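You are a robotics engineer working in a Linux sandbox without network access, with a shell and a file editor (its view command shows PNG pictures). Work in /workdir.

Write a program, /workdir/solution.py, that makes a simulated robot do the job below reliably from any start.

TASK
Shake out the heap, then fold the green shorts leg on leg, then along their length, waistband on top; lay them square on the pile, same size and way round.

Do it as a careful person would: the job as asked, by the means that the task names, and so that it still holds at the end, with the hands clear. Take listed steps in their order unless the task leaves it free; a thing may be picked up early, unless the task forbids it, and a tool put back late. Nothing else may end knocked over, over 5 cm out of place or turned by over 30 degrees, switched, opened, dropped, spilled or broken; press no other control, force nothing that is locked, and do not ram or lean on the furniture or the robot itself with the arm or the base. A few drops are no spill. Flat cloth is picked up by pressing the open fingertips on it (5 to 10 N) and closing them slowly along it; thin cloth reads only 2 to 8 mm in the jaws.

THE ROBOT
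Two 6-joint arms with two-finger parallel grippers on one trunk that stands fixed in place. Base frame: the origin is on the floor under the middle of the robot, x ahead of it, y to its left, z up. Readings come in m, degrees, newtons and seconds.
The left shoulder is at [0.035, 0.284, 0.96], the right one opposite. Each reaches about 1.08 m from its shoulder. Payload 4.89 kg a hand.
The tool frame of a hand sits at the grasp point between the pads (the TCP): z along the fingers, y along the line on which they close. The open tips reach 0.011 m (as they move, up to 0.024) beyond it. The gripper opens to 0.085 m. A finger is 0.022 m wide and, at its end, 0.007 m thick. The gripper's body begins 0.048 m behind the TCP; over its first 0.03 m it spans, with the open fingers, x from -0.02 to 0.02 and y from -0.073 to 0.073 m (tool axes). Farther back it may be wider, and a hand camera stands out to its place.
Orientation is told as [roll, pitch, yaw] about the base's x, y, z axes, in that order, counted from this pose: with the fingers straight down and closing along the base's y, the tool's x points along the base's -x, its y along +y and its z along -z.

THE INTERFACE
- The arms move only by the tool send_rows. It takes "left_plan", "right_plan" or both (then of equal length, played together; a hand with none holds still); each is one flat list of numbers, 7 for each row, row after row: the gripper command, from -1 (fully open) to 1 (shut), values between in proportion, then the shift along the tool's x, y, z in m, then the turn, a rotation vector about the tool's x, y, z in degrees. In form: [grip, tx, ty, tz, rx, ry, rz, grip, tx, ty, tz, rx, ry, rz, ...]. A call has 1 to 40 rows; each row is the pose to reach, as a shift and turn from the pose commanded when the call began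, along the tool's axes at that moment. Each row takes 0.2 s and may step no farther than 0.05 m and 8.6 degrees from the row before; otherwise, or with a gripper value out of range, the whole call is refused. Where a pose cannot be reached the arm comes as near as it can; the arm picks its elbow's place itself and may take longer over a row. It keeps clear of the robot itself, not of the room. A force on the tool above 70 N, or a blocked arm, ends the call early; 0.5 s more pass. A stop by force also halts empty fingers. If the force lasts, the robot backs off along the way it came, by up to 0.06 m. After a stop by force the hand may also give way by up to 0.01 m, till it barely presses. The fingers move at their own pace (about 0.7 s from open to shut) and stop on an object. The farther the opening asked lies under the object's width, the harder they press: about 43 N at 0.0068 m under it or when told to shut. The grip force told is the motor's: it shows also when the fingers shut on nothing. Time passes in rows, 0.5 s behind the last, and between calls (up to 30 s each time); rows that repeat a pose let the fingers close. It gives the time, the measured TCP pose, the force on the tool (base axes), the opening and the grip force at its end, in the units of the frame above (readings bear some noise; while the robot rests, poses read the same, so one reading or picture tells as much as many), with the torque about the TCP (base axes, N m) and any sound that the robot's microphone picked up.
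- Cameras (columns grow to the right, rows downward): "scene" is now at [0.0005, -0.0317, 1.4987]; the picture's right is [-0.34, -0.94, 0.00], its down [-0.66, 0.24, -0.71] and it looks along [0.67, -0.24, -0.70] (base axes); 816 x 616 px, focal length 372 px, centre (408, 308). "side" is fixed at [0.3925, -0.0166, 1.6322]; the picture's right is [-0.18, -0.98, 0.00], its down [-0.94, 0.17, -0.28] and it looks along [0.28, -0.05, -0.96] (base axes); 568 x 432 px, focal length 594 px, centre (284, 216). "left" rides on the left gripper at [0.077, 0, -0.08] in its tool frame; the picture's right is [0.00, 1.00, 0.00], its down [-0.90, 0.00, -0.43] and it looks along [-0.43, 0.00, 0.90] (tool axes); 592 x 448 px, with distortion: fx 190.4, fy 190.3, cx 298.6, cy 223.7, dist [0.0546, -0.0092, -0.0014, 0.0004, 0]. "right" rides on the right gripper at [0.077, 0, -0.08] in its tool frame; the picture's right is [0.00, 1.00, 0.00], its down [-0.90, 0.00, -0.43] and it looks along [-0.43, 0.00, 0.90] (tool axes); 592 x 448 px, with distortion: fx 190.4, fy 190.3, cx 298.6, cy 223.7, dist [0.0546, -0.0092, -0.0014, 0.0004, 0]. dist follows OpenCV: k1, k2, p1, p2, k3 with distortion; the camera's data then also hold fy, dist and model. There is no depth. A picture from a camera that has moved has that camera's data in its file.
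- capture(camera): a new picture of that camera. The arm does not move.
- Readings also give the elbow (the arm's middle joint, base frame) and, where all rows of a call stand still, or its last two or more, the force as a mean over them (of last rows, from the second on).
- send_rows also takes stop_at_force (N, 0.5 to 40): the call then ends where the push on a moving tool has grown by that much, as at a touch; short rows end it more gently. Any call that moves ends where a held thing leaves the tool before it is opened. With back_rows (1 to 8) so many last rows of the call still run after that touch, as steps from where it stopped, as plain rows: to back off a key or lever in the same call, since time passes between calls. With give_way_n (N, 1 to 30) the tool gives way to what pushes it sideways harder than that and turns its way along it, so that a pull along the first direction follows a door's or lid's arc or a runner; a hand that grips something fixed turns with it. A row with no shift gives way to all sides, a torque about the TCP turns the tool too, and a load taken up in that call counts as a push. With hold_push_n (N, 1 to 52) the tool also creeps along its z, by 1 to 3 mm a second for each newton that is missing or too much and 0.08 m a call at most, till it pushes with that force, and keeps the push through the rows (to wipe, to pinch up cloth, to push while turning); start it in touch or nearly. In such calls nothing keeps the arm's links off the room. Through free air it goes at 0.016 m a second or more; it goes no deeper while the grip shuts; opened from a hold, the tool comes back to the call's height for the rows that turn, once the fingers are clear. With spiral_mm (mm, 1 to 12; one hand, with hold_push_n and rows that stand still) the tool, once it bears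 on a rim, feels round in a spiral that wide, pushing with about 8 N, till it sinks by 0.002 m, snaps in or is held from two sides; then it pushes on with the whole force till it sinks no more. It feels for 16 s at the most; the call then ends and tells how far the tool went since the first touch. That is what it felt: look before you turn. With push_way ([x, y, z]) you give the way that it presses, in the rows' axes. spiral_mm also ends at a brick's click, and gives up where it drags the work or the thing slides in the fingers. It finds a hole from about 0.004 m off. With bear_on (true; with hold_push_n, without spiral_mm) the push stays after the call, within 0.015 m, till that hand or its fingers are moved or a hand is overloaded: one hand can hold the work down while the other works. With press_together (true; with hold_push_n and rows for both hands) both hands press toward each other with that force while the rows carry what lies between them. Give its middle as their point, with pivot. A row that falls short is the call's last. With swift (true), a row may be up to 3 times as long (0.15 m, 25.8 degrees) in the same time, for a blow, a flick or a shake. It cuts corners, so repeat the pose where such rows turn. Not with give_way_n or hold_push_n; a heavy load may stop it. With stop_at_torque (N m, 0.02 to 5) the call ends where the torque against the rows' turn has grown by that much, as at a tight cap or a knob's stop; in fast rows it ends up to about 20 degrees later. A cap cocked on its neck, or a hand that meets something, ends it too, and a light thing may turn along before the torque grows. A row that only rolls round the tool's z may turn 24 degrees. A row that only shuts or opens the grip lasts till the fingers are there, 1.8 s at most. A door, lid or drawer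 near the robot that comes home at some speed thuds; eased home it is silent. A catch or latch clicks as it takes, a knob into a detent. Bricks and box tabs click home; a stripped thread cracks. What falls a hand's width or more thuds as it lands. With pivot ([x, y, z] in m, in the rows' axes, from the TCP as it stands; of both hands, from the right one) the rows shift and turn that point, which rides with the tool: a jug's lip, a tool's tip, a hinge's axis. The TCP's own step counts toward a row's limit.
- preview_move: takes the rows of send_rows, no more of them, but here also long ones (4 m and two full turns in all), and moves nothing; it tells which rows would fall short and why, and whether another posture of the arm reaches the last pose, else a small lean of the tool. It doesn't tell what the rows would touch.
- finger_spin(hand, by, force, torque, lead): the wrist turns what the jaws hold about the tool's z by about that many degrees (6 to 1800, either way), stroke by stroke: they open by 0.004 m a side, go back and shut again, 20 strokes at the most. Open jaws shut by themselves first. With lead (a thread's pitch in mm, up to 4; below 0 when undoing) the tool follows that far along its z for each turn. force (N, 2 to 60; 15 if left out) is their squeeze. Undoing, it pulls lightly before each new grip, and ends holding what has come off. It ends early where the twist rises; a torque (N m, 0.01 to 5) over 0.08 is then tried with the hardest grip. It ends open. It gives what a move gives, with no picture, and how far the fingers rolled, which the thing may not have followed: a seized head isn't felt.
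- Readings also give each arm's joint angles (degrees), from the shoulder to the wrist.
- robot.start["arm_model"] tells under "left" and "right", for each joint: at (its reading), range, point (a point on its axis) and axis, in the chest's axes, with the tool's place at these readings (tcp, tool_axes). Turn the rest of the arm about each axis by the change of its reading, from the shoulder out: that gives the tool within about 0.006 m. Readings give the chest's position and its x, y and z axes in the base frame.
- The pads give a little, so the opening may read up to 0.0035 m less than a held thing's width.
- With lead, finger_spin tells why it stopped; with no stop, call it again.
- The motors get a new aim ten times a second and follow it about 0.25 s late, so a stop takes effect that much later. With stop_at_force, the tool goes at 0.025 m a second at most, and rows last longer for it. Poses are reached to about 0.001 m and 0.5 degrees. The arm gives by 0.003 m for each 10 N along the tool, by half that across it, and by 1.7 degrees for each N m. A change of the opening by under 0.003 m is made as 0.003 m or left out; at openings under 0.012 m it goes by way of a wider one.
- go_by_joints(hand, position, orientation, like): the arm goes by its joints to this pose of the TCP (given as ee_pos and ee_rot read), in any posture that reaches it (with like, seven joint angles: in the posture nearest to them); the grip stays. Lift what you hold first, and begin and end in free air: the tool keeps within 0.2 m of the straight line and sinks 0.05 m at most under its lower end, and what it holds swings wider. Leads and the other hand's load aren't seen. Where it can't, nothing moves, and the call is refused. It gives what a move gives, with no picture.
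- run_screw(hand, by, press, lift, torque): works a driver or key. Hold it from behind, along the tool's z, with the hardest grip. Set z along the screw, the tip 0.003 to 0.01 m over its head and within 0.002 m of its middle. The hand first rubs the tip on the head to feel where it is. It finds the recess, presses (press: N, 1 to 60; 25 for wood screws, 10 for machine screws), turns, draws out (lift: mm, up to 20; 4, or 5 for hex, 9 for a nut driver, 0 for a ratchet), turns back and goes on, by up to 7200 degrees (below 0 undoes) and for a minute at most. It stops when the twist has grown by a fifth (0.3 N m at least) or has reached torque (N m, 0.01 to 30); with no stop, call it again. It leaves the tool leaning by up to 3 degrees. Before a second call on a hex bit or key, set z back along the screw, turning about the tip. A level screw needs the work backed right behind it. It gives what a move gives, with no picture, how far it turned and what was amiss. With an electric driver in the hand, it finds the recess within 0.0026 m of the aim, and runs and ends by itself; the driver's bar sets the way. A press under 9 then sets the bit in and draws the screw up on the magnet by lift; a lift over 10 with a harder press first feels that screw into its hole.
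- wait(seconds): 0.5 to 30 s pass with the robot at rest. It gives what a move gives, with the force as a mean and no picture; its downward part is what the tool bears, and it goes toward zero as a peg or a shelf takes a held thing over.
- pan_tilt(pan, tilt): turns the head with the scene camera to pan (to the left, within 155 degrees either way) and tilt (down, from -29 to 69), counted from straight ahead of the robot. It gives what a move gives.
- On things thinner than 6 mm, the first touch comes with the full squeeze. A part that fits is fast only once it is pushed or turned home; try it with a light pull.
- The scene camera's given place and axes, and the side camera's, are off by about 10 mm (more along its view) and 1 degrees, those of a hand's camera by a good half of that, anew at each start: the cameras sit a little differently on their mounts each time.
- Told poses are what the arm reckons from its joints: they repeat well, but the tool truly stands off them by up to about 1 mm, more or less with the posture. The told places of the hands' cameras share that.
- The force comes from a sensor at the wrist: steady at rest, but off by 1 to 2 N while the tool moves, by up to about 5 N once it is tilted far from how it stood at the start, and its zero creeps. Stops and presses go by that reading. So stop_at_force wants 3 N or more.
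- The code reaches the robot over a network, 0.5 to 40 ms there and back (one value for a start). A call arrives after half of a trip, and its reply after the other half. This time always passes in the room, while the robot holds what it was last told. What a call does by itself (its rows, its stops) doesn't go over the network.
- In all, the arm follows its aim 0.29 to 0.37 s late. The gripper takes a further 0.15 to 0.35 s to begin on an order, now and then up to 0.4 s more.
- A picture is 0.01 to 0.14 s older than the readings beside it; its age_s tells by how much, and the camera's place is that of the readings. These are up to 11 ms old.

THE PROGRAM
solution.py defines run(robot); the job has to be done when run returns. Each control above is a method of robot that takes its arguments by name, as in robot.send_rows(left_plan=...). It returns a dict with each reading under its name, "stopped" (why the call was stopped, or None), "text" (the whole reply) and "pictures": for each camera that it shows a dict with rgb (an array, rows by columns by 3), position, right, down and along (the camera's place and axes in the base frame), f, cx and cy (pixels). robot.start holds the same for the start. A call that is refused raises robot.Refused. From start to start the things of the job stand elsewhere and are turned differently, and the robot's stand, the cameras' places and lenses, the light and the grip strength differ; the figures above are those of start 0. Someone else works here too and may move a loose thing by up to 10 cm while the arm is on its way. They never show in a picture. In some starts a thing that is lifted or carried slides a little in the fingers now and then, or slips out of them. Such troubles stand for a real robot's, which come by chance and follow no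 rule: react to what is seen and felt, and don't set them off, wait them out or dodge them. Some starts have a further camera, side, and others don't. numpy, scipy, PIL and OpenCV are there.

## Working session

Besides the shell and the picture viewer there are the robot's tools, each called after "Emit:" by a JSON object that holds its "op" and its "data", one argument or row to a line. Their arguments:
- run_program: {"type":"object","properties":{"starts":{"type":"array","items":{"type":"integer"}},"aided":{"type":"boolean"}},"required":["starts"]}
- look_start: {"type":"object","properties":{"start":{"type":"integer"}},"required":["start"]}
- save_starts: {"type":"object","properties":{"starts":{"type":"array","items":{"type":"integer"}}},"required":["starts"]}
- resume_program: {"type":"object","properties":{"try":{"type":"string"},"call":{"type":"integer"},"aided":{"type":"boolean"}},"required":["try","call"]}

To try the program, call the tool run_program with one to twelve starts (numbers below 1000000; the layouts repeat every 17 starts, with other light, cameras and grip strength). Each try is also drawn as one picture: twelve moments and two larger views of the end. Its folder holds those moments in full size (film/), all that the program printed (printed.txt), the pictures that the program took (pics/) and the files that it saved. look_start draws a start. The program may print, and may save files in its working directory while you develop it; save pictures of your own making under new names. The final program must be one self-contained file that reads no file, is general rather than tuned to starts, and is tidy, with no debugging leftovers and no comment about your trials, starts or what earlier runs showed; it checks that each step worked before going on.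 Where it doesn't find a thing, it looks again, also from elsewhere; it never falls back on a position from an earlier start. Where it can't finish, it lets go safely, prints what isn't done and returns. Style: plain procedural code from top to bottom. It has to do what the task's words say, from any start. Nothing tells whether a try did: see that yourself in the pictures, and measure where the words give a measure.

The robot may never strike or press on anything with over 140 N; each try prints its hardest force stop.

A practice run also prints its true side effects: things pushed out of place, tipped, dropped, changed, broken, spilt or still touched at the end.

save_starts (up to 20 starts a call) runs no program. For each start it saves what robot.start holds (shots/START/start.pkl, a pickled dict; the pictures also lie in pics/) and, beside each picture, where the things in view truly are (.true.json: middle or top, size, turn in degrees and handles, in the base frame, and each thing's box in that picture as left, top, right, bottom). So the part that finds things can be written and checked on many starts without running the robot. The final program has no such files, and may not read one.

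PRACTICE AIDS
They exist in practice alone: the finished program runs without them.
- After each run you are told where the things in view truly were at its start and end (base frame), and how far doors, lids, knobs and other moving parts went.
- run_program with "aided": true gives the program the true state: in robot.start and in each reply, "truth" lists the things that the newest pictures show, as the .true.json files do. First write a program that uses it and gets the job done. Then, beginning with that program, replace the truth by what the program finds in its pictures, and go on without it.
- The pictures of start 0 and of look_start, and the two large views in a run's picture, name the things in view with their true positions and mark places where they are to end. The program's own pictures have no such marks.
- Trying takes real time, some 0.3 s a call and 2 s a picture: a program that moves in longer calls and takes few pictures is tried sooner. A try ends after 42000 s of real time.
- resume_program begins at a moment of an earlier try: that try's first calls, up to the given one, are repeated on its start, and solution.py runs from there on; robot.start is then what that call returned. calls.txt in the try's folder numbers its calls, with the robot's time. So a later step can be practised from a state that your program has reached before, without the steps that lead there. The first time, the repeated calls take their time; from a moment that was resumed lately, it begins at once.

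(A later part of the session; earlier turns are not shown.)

```bash
cd /workdir && ls && cat build.sh && wc -l src/*.py && cat src/a_core.py
```

```text
base.py
build.sh
e1.py
e2.py
e3.py
e4.py
geo.py
mock.py
mock2.py
mont.py
pics
pl.py
plog.py
runs
shots
sm.py
sn.py
solution.py
src
start0
tmp
cat src/a_core.py src/b_survey.py src/c_fold.py src/z_dev.py > solution.py
  362 src/a_core.py
  181 src/b_survey.py
  525 src/c_fold.py
   47 src/z_dev.py
 1115 total
"""Shakes out a heap of green shorts, folds them twice and lays them on their pile."""
import re
import pickle, time  #dev

import cv2
import numpy as np
from scipy.spatial import cKDTree
from scipy.spatial.transform import Rotation

# The cut of the shorts in m: half widths, and lengths counted from the top of the waistband.
WAIST, HIP, HEM = 0.195, 0.283, 0.305
BAND, RISE, LENGTH = 0.034, 0.275, 0.475
# A folded pair, seen from above: u from the second fold to the waistband, v to the left.
PACK = np.array([[0, 0], [0, -0.285], [0.05, -0.31], [0.205, -0.317], [0.205, -0.225], [0.278, -0.195], [0.278, 0]])
SIZE = np.ptp(PACK, axis=0)
MIDDLE = (PACK.min(0) + PACK.max(0)) / 2
# The pile's height over the table, and half the size of the board under it.
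PILE_HEIGHT, BOARD = 0.04, np.array([0.163, 0.175])

HANDS = ("left", "right")
SIDE = {"left": 1.0, "right": -1.0}
OTHER = {"left": "right", "right": "left"}
BASE = {h: np.array([0.06, 0.42 * SIDE[h]]) for h in HANDS}
DOWN = np.diag([-1.0, 1.0, -1.0])
OPEN = 0.085
# What the open gripper hides of the right half of its camera's picture, in focal lengths.
FINGERS = np.array([[0.26, 0.6], [0.26, 0.11], [0.5, 0.11], [2.0, 0.9], [2.0, 2.0]])
S = {}


class Trouble(Exception):
    """A step did not work."""


# ---------------------------------------------------------------- plane geometry

def unit(v):
    return np.asarray(v, float) / max(np.linalg.norm(v), 1e-9)


def heading(v):
    return np.degrees(np.arctan2(v[1], v[0]))


def way(angle):
    return np.array([np.cos(np.radians(angle)), np.sin(np.radians(angle))])


def wrap(angle, about=0.0, period=360.0):
    return (angle - about + period / 2) % period - period / 2 + about


def to_base(frame, uv):
    """A frame is (x, y, angle); u runs along its angle and v to the left of that."""
    return frame[:2] + np.asarray(uv, float) @ np.array([way(frame[2]), way(frame[2] + 90)])


def to_frame(frame, xy):
    return (np.asarray(xy, float) - frame[:2]) @ np.array([way(frame[2]), way(frame[2] + 90)]).T


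def resample(polygon, step):
    ring = np.vstack([polygon, polygon[:1]])
    arc = np.r_[0, np.cumsum(np.linalg.norm(np.diff(ring, axis=0), axis=1))]
    marks = np.arange(0, arc[-1], step)
    return np.c_[np.interp(marks, arc, ring[:, 0]), np.interp(marks, arc, ring[:, 1])]


def area(polygon):
    x, y = polygon.T
    return 0.5 * (x @ np.roll(y, -1) - y @ np.roll(x, -1))


# ---------------------------------------------------------------- arms
# A pose is [x, y, z, yaw, lean_x, lean_y]; the lean (degrees) tells where the fingers point.

def axes(pose):
    lean = Rotation.from_rotvec([pose[5], -pose[4], 0], degrees=True)
    return (lean * Rotation.from_euler("z", pose[3], degrees=True)).as_matrix() @ DOWN


def bearing(h, xy):
    return heading(np.asarray(xy[:2]) - [0.06, 0.3 * SIDE[h]])


def pose_of(h):
    p = np.array(S["reading"][h + "_ee_pos"], float)
    R = Rotation.from_euler("xyz", S["reading"][h + "_ee_rot"], degrees=True).as_matrix() @ DOWN
    lean = unit(R[:2, 2]) * np.degrees(np.arccos(np.clip(-R[2, 2], -1, 1)))
    upright = Rotation.from_rotvec([-lean[1], lean[0], 0], degrees=True).as_matrix() @ R
    return np.r_[p, wrap(heading(upright[:, 1]) - 90, bearing(h, p)), lean]


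def posture(h, pose):
    """How much room the arm has left in this pose (m), and its wrist points and elbow."""
    mirror = np.array([1.0, SIDE[h], 1.0])
    shoulder = np.array([0.06, 0.42, 0.96])
    R = axes(pose)
    x, z = R[:, 0] * mirror, R[:, 2] * mirror
    outer = pose[:3] * mirror - 0.242 * z - shoulder
    radius = max(np.hypot(outer[0], outer[1]), 0.13)
    turn = np.arctan2(outer[1], outer[0]) + np.arcsin(0.127 / radius)
    normal = np.array([np.sin(turn), -np.cos(turn), 0.0])
    link = unit(np.cross(normal, z))
    middle = outer - 0.1 * link
    inner = middle - 0.127 * normal
    span = np.linalg.norm(inner)
    elbow = 0.52 * inner + np.cross(normal, inner / span) * np.sqrt(max(0.425 ** 2 - (0.52 * span) ** 2, 0))
    bend = np.degrees(np.arccos(np.clip(z @ normal, -1, 1)))
    roll = np.degrees(np.arctan2(np.cross(-link, x) @ z, -link @ x))
    room = min(0.8 - span, radius - 0.3, (65 - abs(bend - 90)) / 200, (160 - abs(roll)) / 200)
    return room, (np.array([outer, middle, inner, elbow]) + shoulder) * mirror


def arm_balls(h, pose):
    """Centres and radii of balls that fill the hand and the forearm."""
    outer, middle, inner, elbow = posture(h, pose)[1]
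    hand = np.array([[0, 0, 0], [0, 0.04, -0.055], [0, -0.04, -0.055], [0.08, 0, -0.085], [0, 0, -0.11], [0, 0, -0.17]])
    centres = np.vstack([pose[:3] + hand @ axes(pose).T, outer, middle, np.linspace(inner, elbow, 6)])
    return centres, np.r_[0.03, 0.035, 0.035, 0.035, 0.05, 0.05, 0.07, 0.07, 0.07, np.full(5, 0.055)]


def arm_gap(poses):
    (a, ra), (b, rb) = (arm_balls(h, poses[h]) for h in HANDS)
    return (np.linalg.norm(a[:, None] - b, axis=2) - ra[:, None] - rb).min()


def reachable(h, xy, height, yaw, lean=(0, 0), along=None, most=70):
    """The pose at this height over the table, with the lean nearest to the wanted one that the arm can take."""
    along = way(bearing(h, xy)) if along is None else along
    leans = [share * np.array(lean) + extra * along for share in ((1, 0.5, 0) if np.any(lean) else (1,))
             for extra in range(-most, most + 1, 5)]
    tries = [np.r_[xy, S["table"] + height, yaw, tried] for tried in sorted(leans, key=lambda v: np.linalg.norm(v - lean))]
    for pose in tries:
        if posture(h, pose)[0] > 0:
            return pose
    return max(tries, key=lambda pose: posture(h, pose)[0])


def moved(h, pose, shift):
    return reachable(h, pose[:2] + shift[:2], pose[2] + shift[2] - S["table"], pose[3], pose[4:])


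def ease(poses):
    """How much room is left (m) in the reach of the arms and between them."""
    return min(arm_gap(poses), *(posture(h, poses[h])[0] for h in HANDS))


def apart(poses):
    """The same places for both hands, with the wrists leaned away from each other as far as needed."""
    tries = []
    for lean in range(0, 50, 10):
        tries.append({h: moved(h, pose - [0, 0, 0, 0, 0, lean * SIDE[h]], [0, 0, 0]) for h, pose in poses.items()})
        if arm_gap(tries[-1]) > 0.04:
            break
    return max(tries, key=arm_gap)


def width(h):
    return S["reading"][h + "_gripper_width"]


def check_hold():
    empty = [h for h in S["holding"] if width(h) < 0.0008]
    S["holding"] -= set(empty)
    if empty:
        raise Trouble("the %s hand has no cloth" % empty[0])


def play(paths, **options):
    """Sends paths, lists of (pose, opening) by hand. Returns whether a wanted touch ended them."""
    count = len(next(iter(paths.values())))
    done = 0
    while done < count:
        plans = {}
        for h, path in paths.items():
            now = pose_of(h)
            R = axes(now)
            rows = [[1 - 2 * opening / OPEN, *(R.T @ (pose[:3] - now[:3])),
                     *Rotation.from_matrix(R.T @ axes(pose)).as_rotvec(degrees=True)]
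                    for pose, opening in path[done:done + 40]]
            plans[h + "_plan"] = np.ravel(rows).tolist()
            S["opening"][h] = path[-1][1]
        try:
            S["reading"] = S["robot"].send_rows(**plans, **options)
        except S["robot"].Refused as why:
            raise Trouble("a move was refused: %s" % why)
        stop = S["reading"]["stopped"]
        if stop: log("stop " + stop)  #dev
        check_hold()
        if not stop:
            done += 40
        elif "left the tool" in stop:
            rest = [{h: paths[h][k][0] for h in paths} for k in range(done + int(re.search(r"\d+", stop).group()) - 1, count)]
            lead = steps({h: pose_of(h) for h in paths}, rest[0], 0.045, 8)
            paths = {h: [(row[h], paths[h][-1][1]) for row in lead + rest[1:]] for h in paths}
            count, done = len(lead) + len(rest) - 1, 0
            if count == 1:
                break
        elif "stop_at_force" in options:
            return True
        else:
            raise Trouble(stop)
    return False


def steps(start, end, step, turn):
    """Rows from one set of poses to another, none longer than step (m) or turn (degrees)."""
    count = 1
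    for h in start:
        marks = Rotation.from_matrix([axes(pose) for pose in np.linspace(start[h], end[h], 7)])
        angle = 6 * np.degrees((marks[:-1].inv() * marks[1:]).magnitude().max())
        count = max(count, np.linalg.norm(end[h][:3] - start[h][:3]) / step, angle / turn)
    count = int(np.ceil(count - 1e-6))
    return [{h: start[h] + (end[h] - start[h]) * k / count for h in start} for k in range(1, count + 1)]


def go(*stations, step=0.046, opening=None, **options):
    """Moves through stations, poses by hand, unless the arms would meet on the way."""
    now = {h: pose_of(h) for h in HANDS}
    least_gap = min(arm_gap(now) - 0.005, 0.0)
    rows = []
    for station in stations:
        end = {h: np.array(station.get(h, now[h]), float) for h in HANDS}
        for h in HANDS:
            end[h][3] = wrap(end[h][3], bearing(h, end[h]))
        rows += steps(now, end, step, 8)
        now = end
    if min(arm_gap(row) for row in rows) < least_gap:
        log("gaps %s %s" % (np.round([arm_gap(row) for row in rows], 2), min(rows, key=arm_gap)))  #dev
        raise Trouble("the arms would meet")
    moving = [h for h in HANDS if any(h in station for station in stations)]
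    opening = {**S["opening"], **(opening or {})}
    return play({h: [(row[h], opening[h]) for row in rows] for h in moving}, **options)


def shifted(hands, shift):
    return {h: pose_of(h) + np.r_[shift, 0, 0, 0] for h in hands}


def set_jaws(hands, opening):
    S["holding"] -= set(hands)
    play({h: [(pose_of(h), opening)] for h in hands})


def parked(h):
    y = SIDE[h] * max(SIDE[h] * S["work"][1] + 0.45, 0.25)
    return reachable(h, np.array([0.52, y]), 0.36, -45 * SIDE[h])


def with_other(poses):
    """Adds a pose for the other hand: parked, or leaned out of the way if it holds cloth."""
    for h in set(HANDS) - set(poses):
        tries = [moved(h, pose_of(h) - [0, 0, 0, 0, 0, lean * SIDE[h]], [0, 0, 0]) for lean in range(0, 50, 10)]
        tries = tries if h in S["holding"] else [parked(h)]
        poses = {**poses, h: max(tries, key=lambda pose: min(arm_gap({**poses, h: pose}), 0.04))}
    return poses


def tip_length(opening):
    """How far the fingertips reach beyond the grasp point."""
    return 0.011 + 0.0575 * (np.sqrt(1 - (0.6436 - (OPEN - opening) / 0.115) ** 2) - 0.7654)


# ---------------------------------------------------------------- pictures

def project(picture, points):
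    d = np.asarray(points, float) - picture["position"]
    depth = d @ picture["along"]
    x, y = (d @ picture[k] / np.maximum(depth, 1e-3) for k in ("right", "down"))
    if picture.get("dist") is not None:
        k1, k2, p1, p2, k3 = picture["dist"]
        r = np.minimum(x * x + y * y, 4.5)
        gain = 1 + k1 * r + k2 * r ** 2 + k3 * r ** 3
        x, y = x * gain + 2 * p1 * x * y + p2 * (r + 2 * x * x), y * gain + p1 * (r + 2 * y * y) + 2 * p2 * x * y
    pixels = np.stack([picture["cx"] + picture["f"] * x, picture["cy"] + picture.get("fy", picture["f"]) * y], -1)
    return np.where((depth > 0.01)[..., None], np.clip(pixels, -1e4, 1e4), -1e4)


def take(camera):
    picture = S["robot"].capture(camera=camera)["pictures"][camera]
    keep(picture, camera)  #dev
    return analyse(picture, camera)


def analyse(picture, camera):
    """Adds the brightness, the green cloth (judged against the wood) and what the fingers leave free."""
    rgb = cv2.GaussianBlur(picture["rgb"].astype(np.float32), (0, 0), 0.8) + 4
    over_red, over_blue = np.log(rgb[..., 1] / rgb[..., 0]), np.log(rgb[..., 1] / rgb[..., 2])
    if camera not in S["wood"]:
        wood = (over_blue - over_red > 0.3) & (over_red < 0) & (rgb.mean(-1) > 70)
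        if wood.sum() > 2000:
            S["wood"][camera] = np.median(over_red[wood]), np.median(over_blue[wood])
    red, blue = S["wood"].get(camera, (-0.16, 0.37))
    a, b = over_red - red, over_blue - blue
    green = ((a > 0.15) & (b > -0.25) & (a + b > 0.04)).astype(np.uint8)
    free = np.ones(green.shape, np.float32)
    if camera in HANDS:
        outline = np.vstack([FINGERS, FINGERS[::-1] * [-1, 1]]) * picture["f"] + [picture["cx"], picture["cy"]]
        cv2.fillPoly(free, [outline.astype(np.int32)], 0)
    return dict(picture, free=free, warmth=over_blue - over_red, light=np.log(picture["rgb"].mean(-1, dtype=np.float32) + 4),
                green=cv2.morphologyEx(green, cv2.MORPH_OPEN, np.ones((2, 2), np.uint8)).astype(np.float32))


def sample(picture, layer, xy, z):
    """A layer of the picture at a grid of places on a level plane."""
    pixels = project(picture, np.concatenate([xy, np.full(xy.shape[:2] + (1,), z)], -1)).astype(np.float32)
    return cv2.remap(picture[layer], pixels[..., 0], pixels[..., 1], cv2.INTER_LINEAR)


def grid(centre, half, step, angle=0.0):
    marks = np.arange(-half, half, step)
    return to_base(np.r_[centre, angle], np.stack(np.meshgrid(marks, marks, indexing="ij"), -1))


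def without_pile(picture):
    """The picture with the pile taken out of its green."""
    rim = to_base(S["pile"], PACK + 0.015 * np.sign(PACK - PACK.mean(0)))
    rim = resample(rim, 0.04)
    box = np.vstack([np.c_[rim, np.full(len(rim), S["table"] + z)] for z in (0.005, PILE_HEIGHT + 0.005)])
    pixels = project(picture, box)
    pixels = pixels[np.abs(pixels).max(1) < 5000].astype(np.int32)
    green = picture["green"].copy()
    if len(pixels) > 2:
        cv2.fillConvexPoly(green, cv2.convexHull(pixels), 0)
    return dict(picture, green=green)


def outlines(picture, centre, z, half=0.55, step=0.0025):
    """The outlines (counter-clockwise, a point every 4 mm) of the green things on a plane, largest first."""
    xy = grid(centre, half, step)
    mask = ((sample(picture, "green", xy, z) > 0.5) & (sample(picture, "free", xy, z) > 0.5)).astype(np.uint8)
    mask = cv2.morphologyEx(mask, cv2.MORPH_CLOSE, np.ones((3, 3), np.uint8))
    mask = cv2.morphologyEx(mask, cv2.MORPH_OPEN, np.ones((3, 3), np.uint8))
    found = []
    for contour in cv2.findContours(mask, cv2.RETR_EXTERNAL, cv2.CHAIN_APPROX_NONE)[0]:
        ring = xy[contour[:, 0, 1], contour[:, 0, 0]]
        if abs(area(ring)) > 0.003:
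            ring = sum(np.roll(ring, k, 0) for k in (-1, 0, 1)) / 3
            found.append(resample(ring if area(ring) > 0 else ring[::-1], 0.004))
    return sorted(found, key=area, reverse=True)


def match(outline, shape, angles):
    """The frame in which the shape lies best on the outline, and the distance left between them."""
    points = resample(shape, 0.005)
    tree, own_tree = cKDTree(outline), cKDTree(points)
    fits = []
    for angle in angles:
        frame = np.r_[outline.mean(0) - to_base(np.array([0, 0, angle]), points.mean(0)), angle]
        for _ in range(30):
            placed = to_base(frame, points)
            distance, index = tree.query(placed)
            weight = 1 / np.maximum(distance, 0.004)
            middle, aim = np.average(placed, 0, weight), np.average(outline[index], 0, weight)
            m = ((placed - middle) * weight[:, None]).T @ (outline[index] - aim)
            turn = np.degrees(np.arctan2(m[0, 1] - m[1, 0], m[0, 0] + m[1, 1]))
            frame = np.r_[to_base(np.r_[aim, turn], frame[:2] - middle), frame[2] + turn]
        error = np.r_[distance, own_tree.query(to_frame(frame, outline))[0]]
        fits.append((np.sqrt(np.mean(error ** 2)), np.r_[frame[:2], wrap(frame[2])]))
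    error, frame = min(fits, key=lambda fit: fit[0])
    return frame, error
```

```bash
cd /workdir && cat src/b_survey.py
```

```text
# ---------------------------------------------------------------- the table, the pile and the heap

def cloth_level(pictures):
    """The height at which the green things of different pictures fall on each other."""
    xy = grid([0.7, 0.15], 0.8, 0.01)
    levels = np.arange(0.5, 1.0, 0.01)
    scores = []
    for z in levels:
        green = [sample(p, "green", xy, z) * sample(p, "free", xy, z) for p in pictures]
        free = [sample(p, "free", xy, z) for p in pictures]
        pairs = [(i, k) for i in range(len(pictures)) for k in range(i)]
        both = sum((green[i] * green[k]).sum() for i, k in pairs)
        either = sum((np.maximum(green[i], green[k]) * free[i] * free[k]).sum() for i, k in pairs)
        scores.append(both / (either + 50))
    return levels[np.argmax(scores)]


def find_things(pictures, z):
    """The frame of the pile and the middle of the heap; None for what is not seen."""
    things = [ring for p in pictures for ring in outlines(p, [0.7, 0.15], z, 0.9, 0.004) if 0.02 < area(ring) < 0.2]
    fits = [match(ring, PACK, range(0, 360, 45)) for ring in things]
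    if not fits or min(error for _, error in fits) > 0.012:
        return None, None
    pile = min(fits, key=lambda fit: fit[1])[0]
    middle = to_base(pile, PACK.mean(0))
    others = np.array([ring.mean(0) for ring in things if np.linalg.norm(ring.mean(0) - middle) > 0.22])
    if not len(others):
        return pile, None
    votes = np.linalg.norm(others[:, None] - others, axis=2) < 0.12
    return pile, others[votes[np.argmax(votes.sum(1))]].mean(0)


def pile_distance(xy):
    """How far places lie outside the pile and the board under it."""
    beyond = np.abs(to_frame(S["pile"], xy) - MIDDLE) - BOARD
    return np.linalg.norm(np.maximum(beyond, 0), axis=-1) + np.minimum(beyond.max(-1), 0)


def find_edges(pictures, heap):
    """The table's edges, as (outward normal, offset): the first long sharp lines around the heap and the pile."""
    step, bins = 0.005, 150
    middle = (2 * heap + to_base(S["pile"], PACK.mean(0))) / 3
    xy = grid(middle, bins * step, step)
    maps = []
    for p in pictures:
        bare = (sample(p, "free", xy, S["table"]) > 0.99) & (sample(p, "green", xy, S["table"]) < 0.01)
        bare = cv2.erode((bare & (pile_distance(xy) > 0)).astype(np.uint8), np.ones((9, 9), np.uint8)) > 0
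        fine, coarse, tint = (np.stack(np.gradient(cv2.GaussianBlur(sample(p, layer, xy, S["table"]), (0, 0), blur)), -1)[bare]
                              for layer, blur in (("light", 0.7), ("light", 3.5), ("warmth", 1.0)))
        fine *= (np.linalg.norm(fine, axis=-1) > 1.7 * np.linalg.norm(coarse, axis=-1))[:, None]
        maps.append(((fine / 0.025, tint / 0.06), xy[bare] - middle))

    def lines(angle):
        """By picture and distance: along what share of a line the brightness or the colour jumps."""
        shares = []
        for slopes, place in maps:
            across = place @ way(angle)
            near = (np.abs(place @ way(angle + 90)) < 0.35) & (across > 0) & (across < bins * step)
            index = (across[near] / step).astype(int)
            count = np.bincount(index, minlength=bins)
            jumps = [np.clip(slope[near] @ way(angle), -1, 1) for slope in slopes]
            total = np.max([np.abs(np.bincount(index, jump, minlength=bins)) for jump in jumps], 0)
            shares.append(np.where(count > 40, total / np.maximum(count, 70), np.nan))
        return np.array(shares)

    angles = np.arange(0, 90, 1.0)
    angle = angles[np.argmax([sum(np.nansum(lines(a + k) ** 2) for k in (0, 90, 180, 270)) for a in angles])]
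    edges = []
    for outward in angle + np.arange(0, 360, 90):
        shares = lines(outward)
        spread = cv2.dilate(np.nan_to_num(shares), np.ones((1, 7)))
        votes = (spread.max(0) + spread.sum(0) / np.maximum(np.isfinite(shares).sum(0), 2)) / 2
        offsets = middle @ way(outward) + (np.arange(bins) + 0.5) * step
        inside = max(heap @ way(outward) + 0.12, (to_base(S["pile"], PACK) @ way(outward)).max())
        strong = np.nonzero((votes > 0.57) & (offsets > inside))[0]
        if len(strong):
            edges.append((way(outward), offsets[strong[0]] + 3 * step))
    return edges


def edge_distance(xy):
    """How far places lie inside the table's edges."""
    return np.min([offset - xy @ normal for normal, offset in S["edges"]] + [np.ones(xy.shape[:-1])], 0)


def wall_distance(xy):
    """How far places lie before the table's far edge, where a wall may stand."""
    return np.min([offset - xy @ normal for normal, offset in S["edges"] if normal[0] > 0.5 and offset > 0.6]
                  + [np.ones(xy.shape[:-1])], 0)


def free_distance(xy):
    return np.minimum(edge_distance(xy), pile_distance(xy))


def best_place(spots, hands, angles, liked=0.0):
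    """The frame that best keeps spots (u, v, margin) on free table and points (hand, u, v, reach) within reach."""
    x, y, angle = (a.ravel() for a in np.meshgrid(np.arange(0.3, 1.0, 0.01), np.arange(-0.6, 0.7, 0.01), angles))
    origin, along, left = np.c_[x, y], way(angle).T, way(angle + 90).T
    spots = np.vstack([spots, np.mean(spots, 0) + [0, 0, 0.07]])
    lacks = [margin - free_distance(origin + u * along + v * left) for u, v, margin in spots]
    for h, u, v, reach in hands:
        place = origin + u * along + v * left
        distance = np.linalg.norm(place - BASE[h], axis=1)
        lacks += [distance - reach, 0.42 - distance, 2 * (0.11 - wall_distance(place))]
    best = np.argmin(np.exp(np.array(lacks) / 0.025).sum(0) + 0.5 * ((angle - liked) / 30) ** 2)
    return np.r_[origin[best], angle[best]]


def touch_table(xy, level):
    """Feels the height of the table at a bare spot."""
    h = nearer_hand(xy)
    S["table"] = level
    go({h: reachable(h, xy, 0.07, 0), OTHER[h]: parked(OTHER[h])}, opening={h: OPEN})
    if not go(shifted([h], [0, 0, -0.17]), stop_at_force=4):
        raise Trouble("no table is felt")
    go({h: pose_of(h)}, {h: pose_of(h)}, {h: pose_of(h)}, hold_push_n=4)
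    pose = pose_of(h)
    S["table"] = pose[2] + axes(pose)[2, 2] * tip_length(OPEN) + 0.001
    log("touched %.4f" % S["table"])  #dev
    go({h: moved(h, pose, [0, 0, 0.2])})


def nearer_hand(xy):
    return min(HANDS, key=lambda h: np.linalg.norm(xy - BASE[h]))


def look(xy, distance, yaw=0.0, h=None):
    """A picture from above; the other hand steps aside unless it holds cloth."""
    h = h or nearer_hand(xy)
    poses = []
    for lean in range(0, 50, 5):
        pose = np.r_[0, 0, 0, wrap(yaw, bearing(h, xy), 180), lean * way(bearing(h, xy))]
        pose[:3] = np.r_[xy, S["table"]] - axes(pose) @ [0.077 - 0.05 * distance, 0, distance - 0.08]
        poses.append(pose)
    pose = max(poses, key=lambda pose: min(posture(h, pose)[0], 0))
    go(with_other({h: pose}), opening={h: OPEN})
    return take(h)


def look_at_pile(height=PILE_HEIGHT):
    """Finds the pile anew from above, and returns that picture."""
    for distance in (0.45, 0.6):
        middle = to_base(S["pile"], MIDDLE)
        picture = look(middle, distance, S["pile"][2], "left")
        rings = outlines(picture, middle, S["table"] + height)
        fits = [match(ring, PACK, S["pile"][2] + np.array([-25, 0, 25])) for ring in rings
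                if np.linalg.norm(ring.mean(0) - middle) < 0.2]
        if fits: log("pile %s %.4f" % (fits[0][0].round(3), fits[0][1]))  #dev
        if fits and min(error for _, error in fits) < 0.015:
            S["pile"] = min(fits, key=lambda fit: fit[1])[0]
            break
    return picture


def survey():
    """Finds the table, the pile and the heap, and picks the middle of the free part of the table."""
    for x, y, z, pan in ((0.6, 0.07, 1.25, 0), (0.65, 0.3, 1.3, 25), (0.65, -0.2, 1.3, -25)):
        go({h: np.r_[x, y + 0.28 * SIDE[h], z, 0, -5, 0] for h in HANDS}, opening={h: OPEN for h in HANDS})
        S["reading"] = S["robot"].pan_tilt(pan=pan, tilt=40)
        pictures = [take(camera) for camera in ("left", "right", "scene")]
        level = cloth_level(pictures)
        S["pile"], heap = find_things(pictures, level)
        if heap is not None:
            break
    else:
        raise Trouble("the heap and the pile are not both seen")
    S["table"], S["work"], S["shorts"] = level - 0.02, heap, heap
    xy = grid(heap, 0.5, 0.02).reshape(-1, 2)
    S["edges"] = find_edges(pictures, heap)
    room = np.minimum(free_distance(xy), np.linalg.norm(xy - heap, axis=1) - 0.15)
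    reach = np.min([np.linalg.norm(xy - BASE[h], axis=1) for h in HANDS], 0)
    touch_table(xy[np.argmax(np.minimum(room, 0.09) - np.maximum(np.abs(reach - 0.68) - 0.2, 0) - 0.01 * reach)], level)
    look_at_pile()
    S["edges"] = find_edges(pictures, heap)
    spots = [(*(0.2 * way(angle)), 0.0) for angle in range(0, 360, 45)]
    S["work"] = best_place(spots, [(h, 0, 0, 0.92) for h in HANDS], [0.0])[:2]
    S["reading"] = S["robot"].pan_tilt(pan=float(heading(S["work"])), tilt=36)
    log("survey level %.2f pile %s edges %s work %s" % (level, S["pile"].round(3), [(round(heading(n)), round(float(o), 2)) for n, o in S["edges"]], S["work"]))  #dev
```

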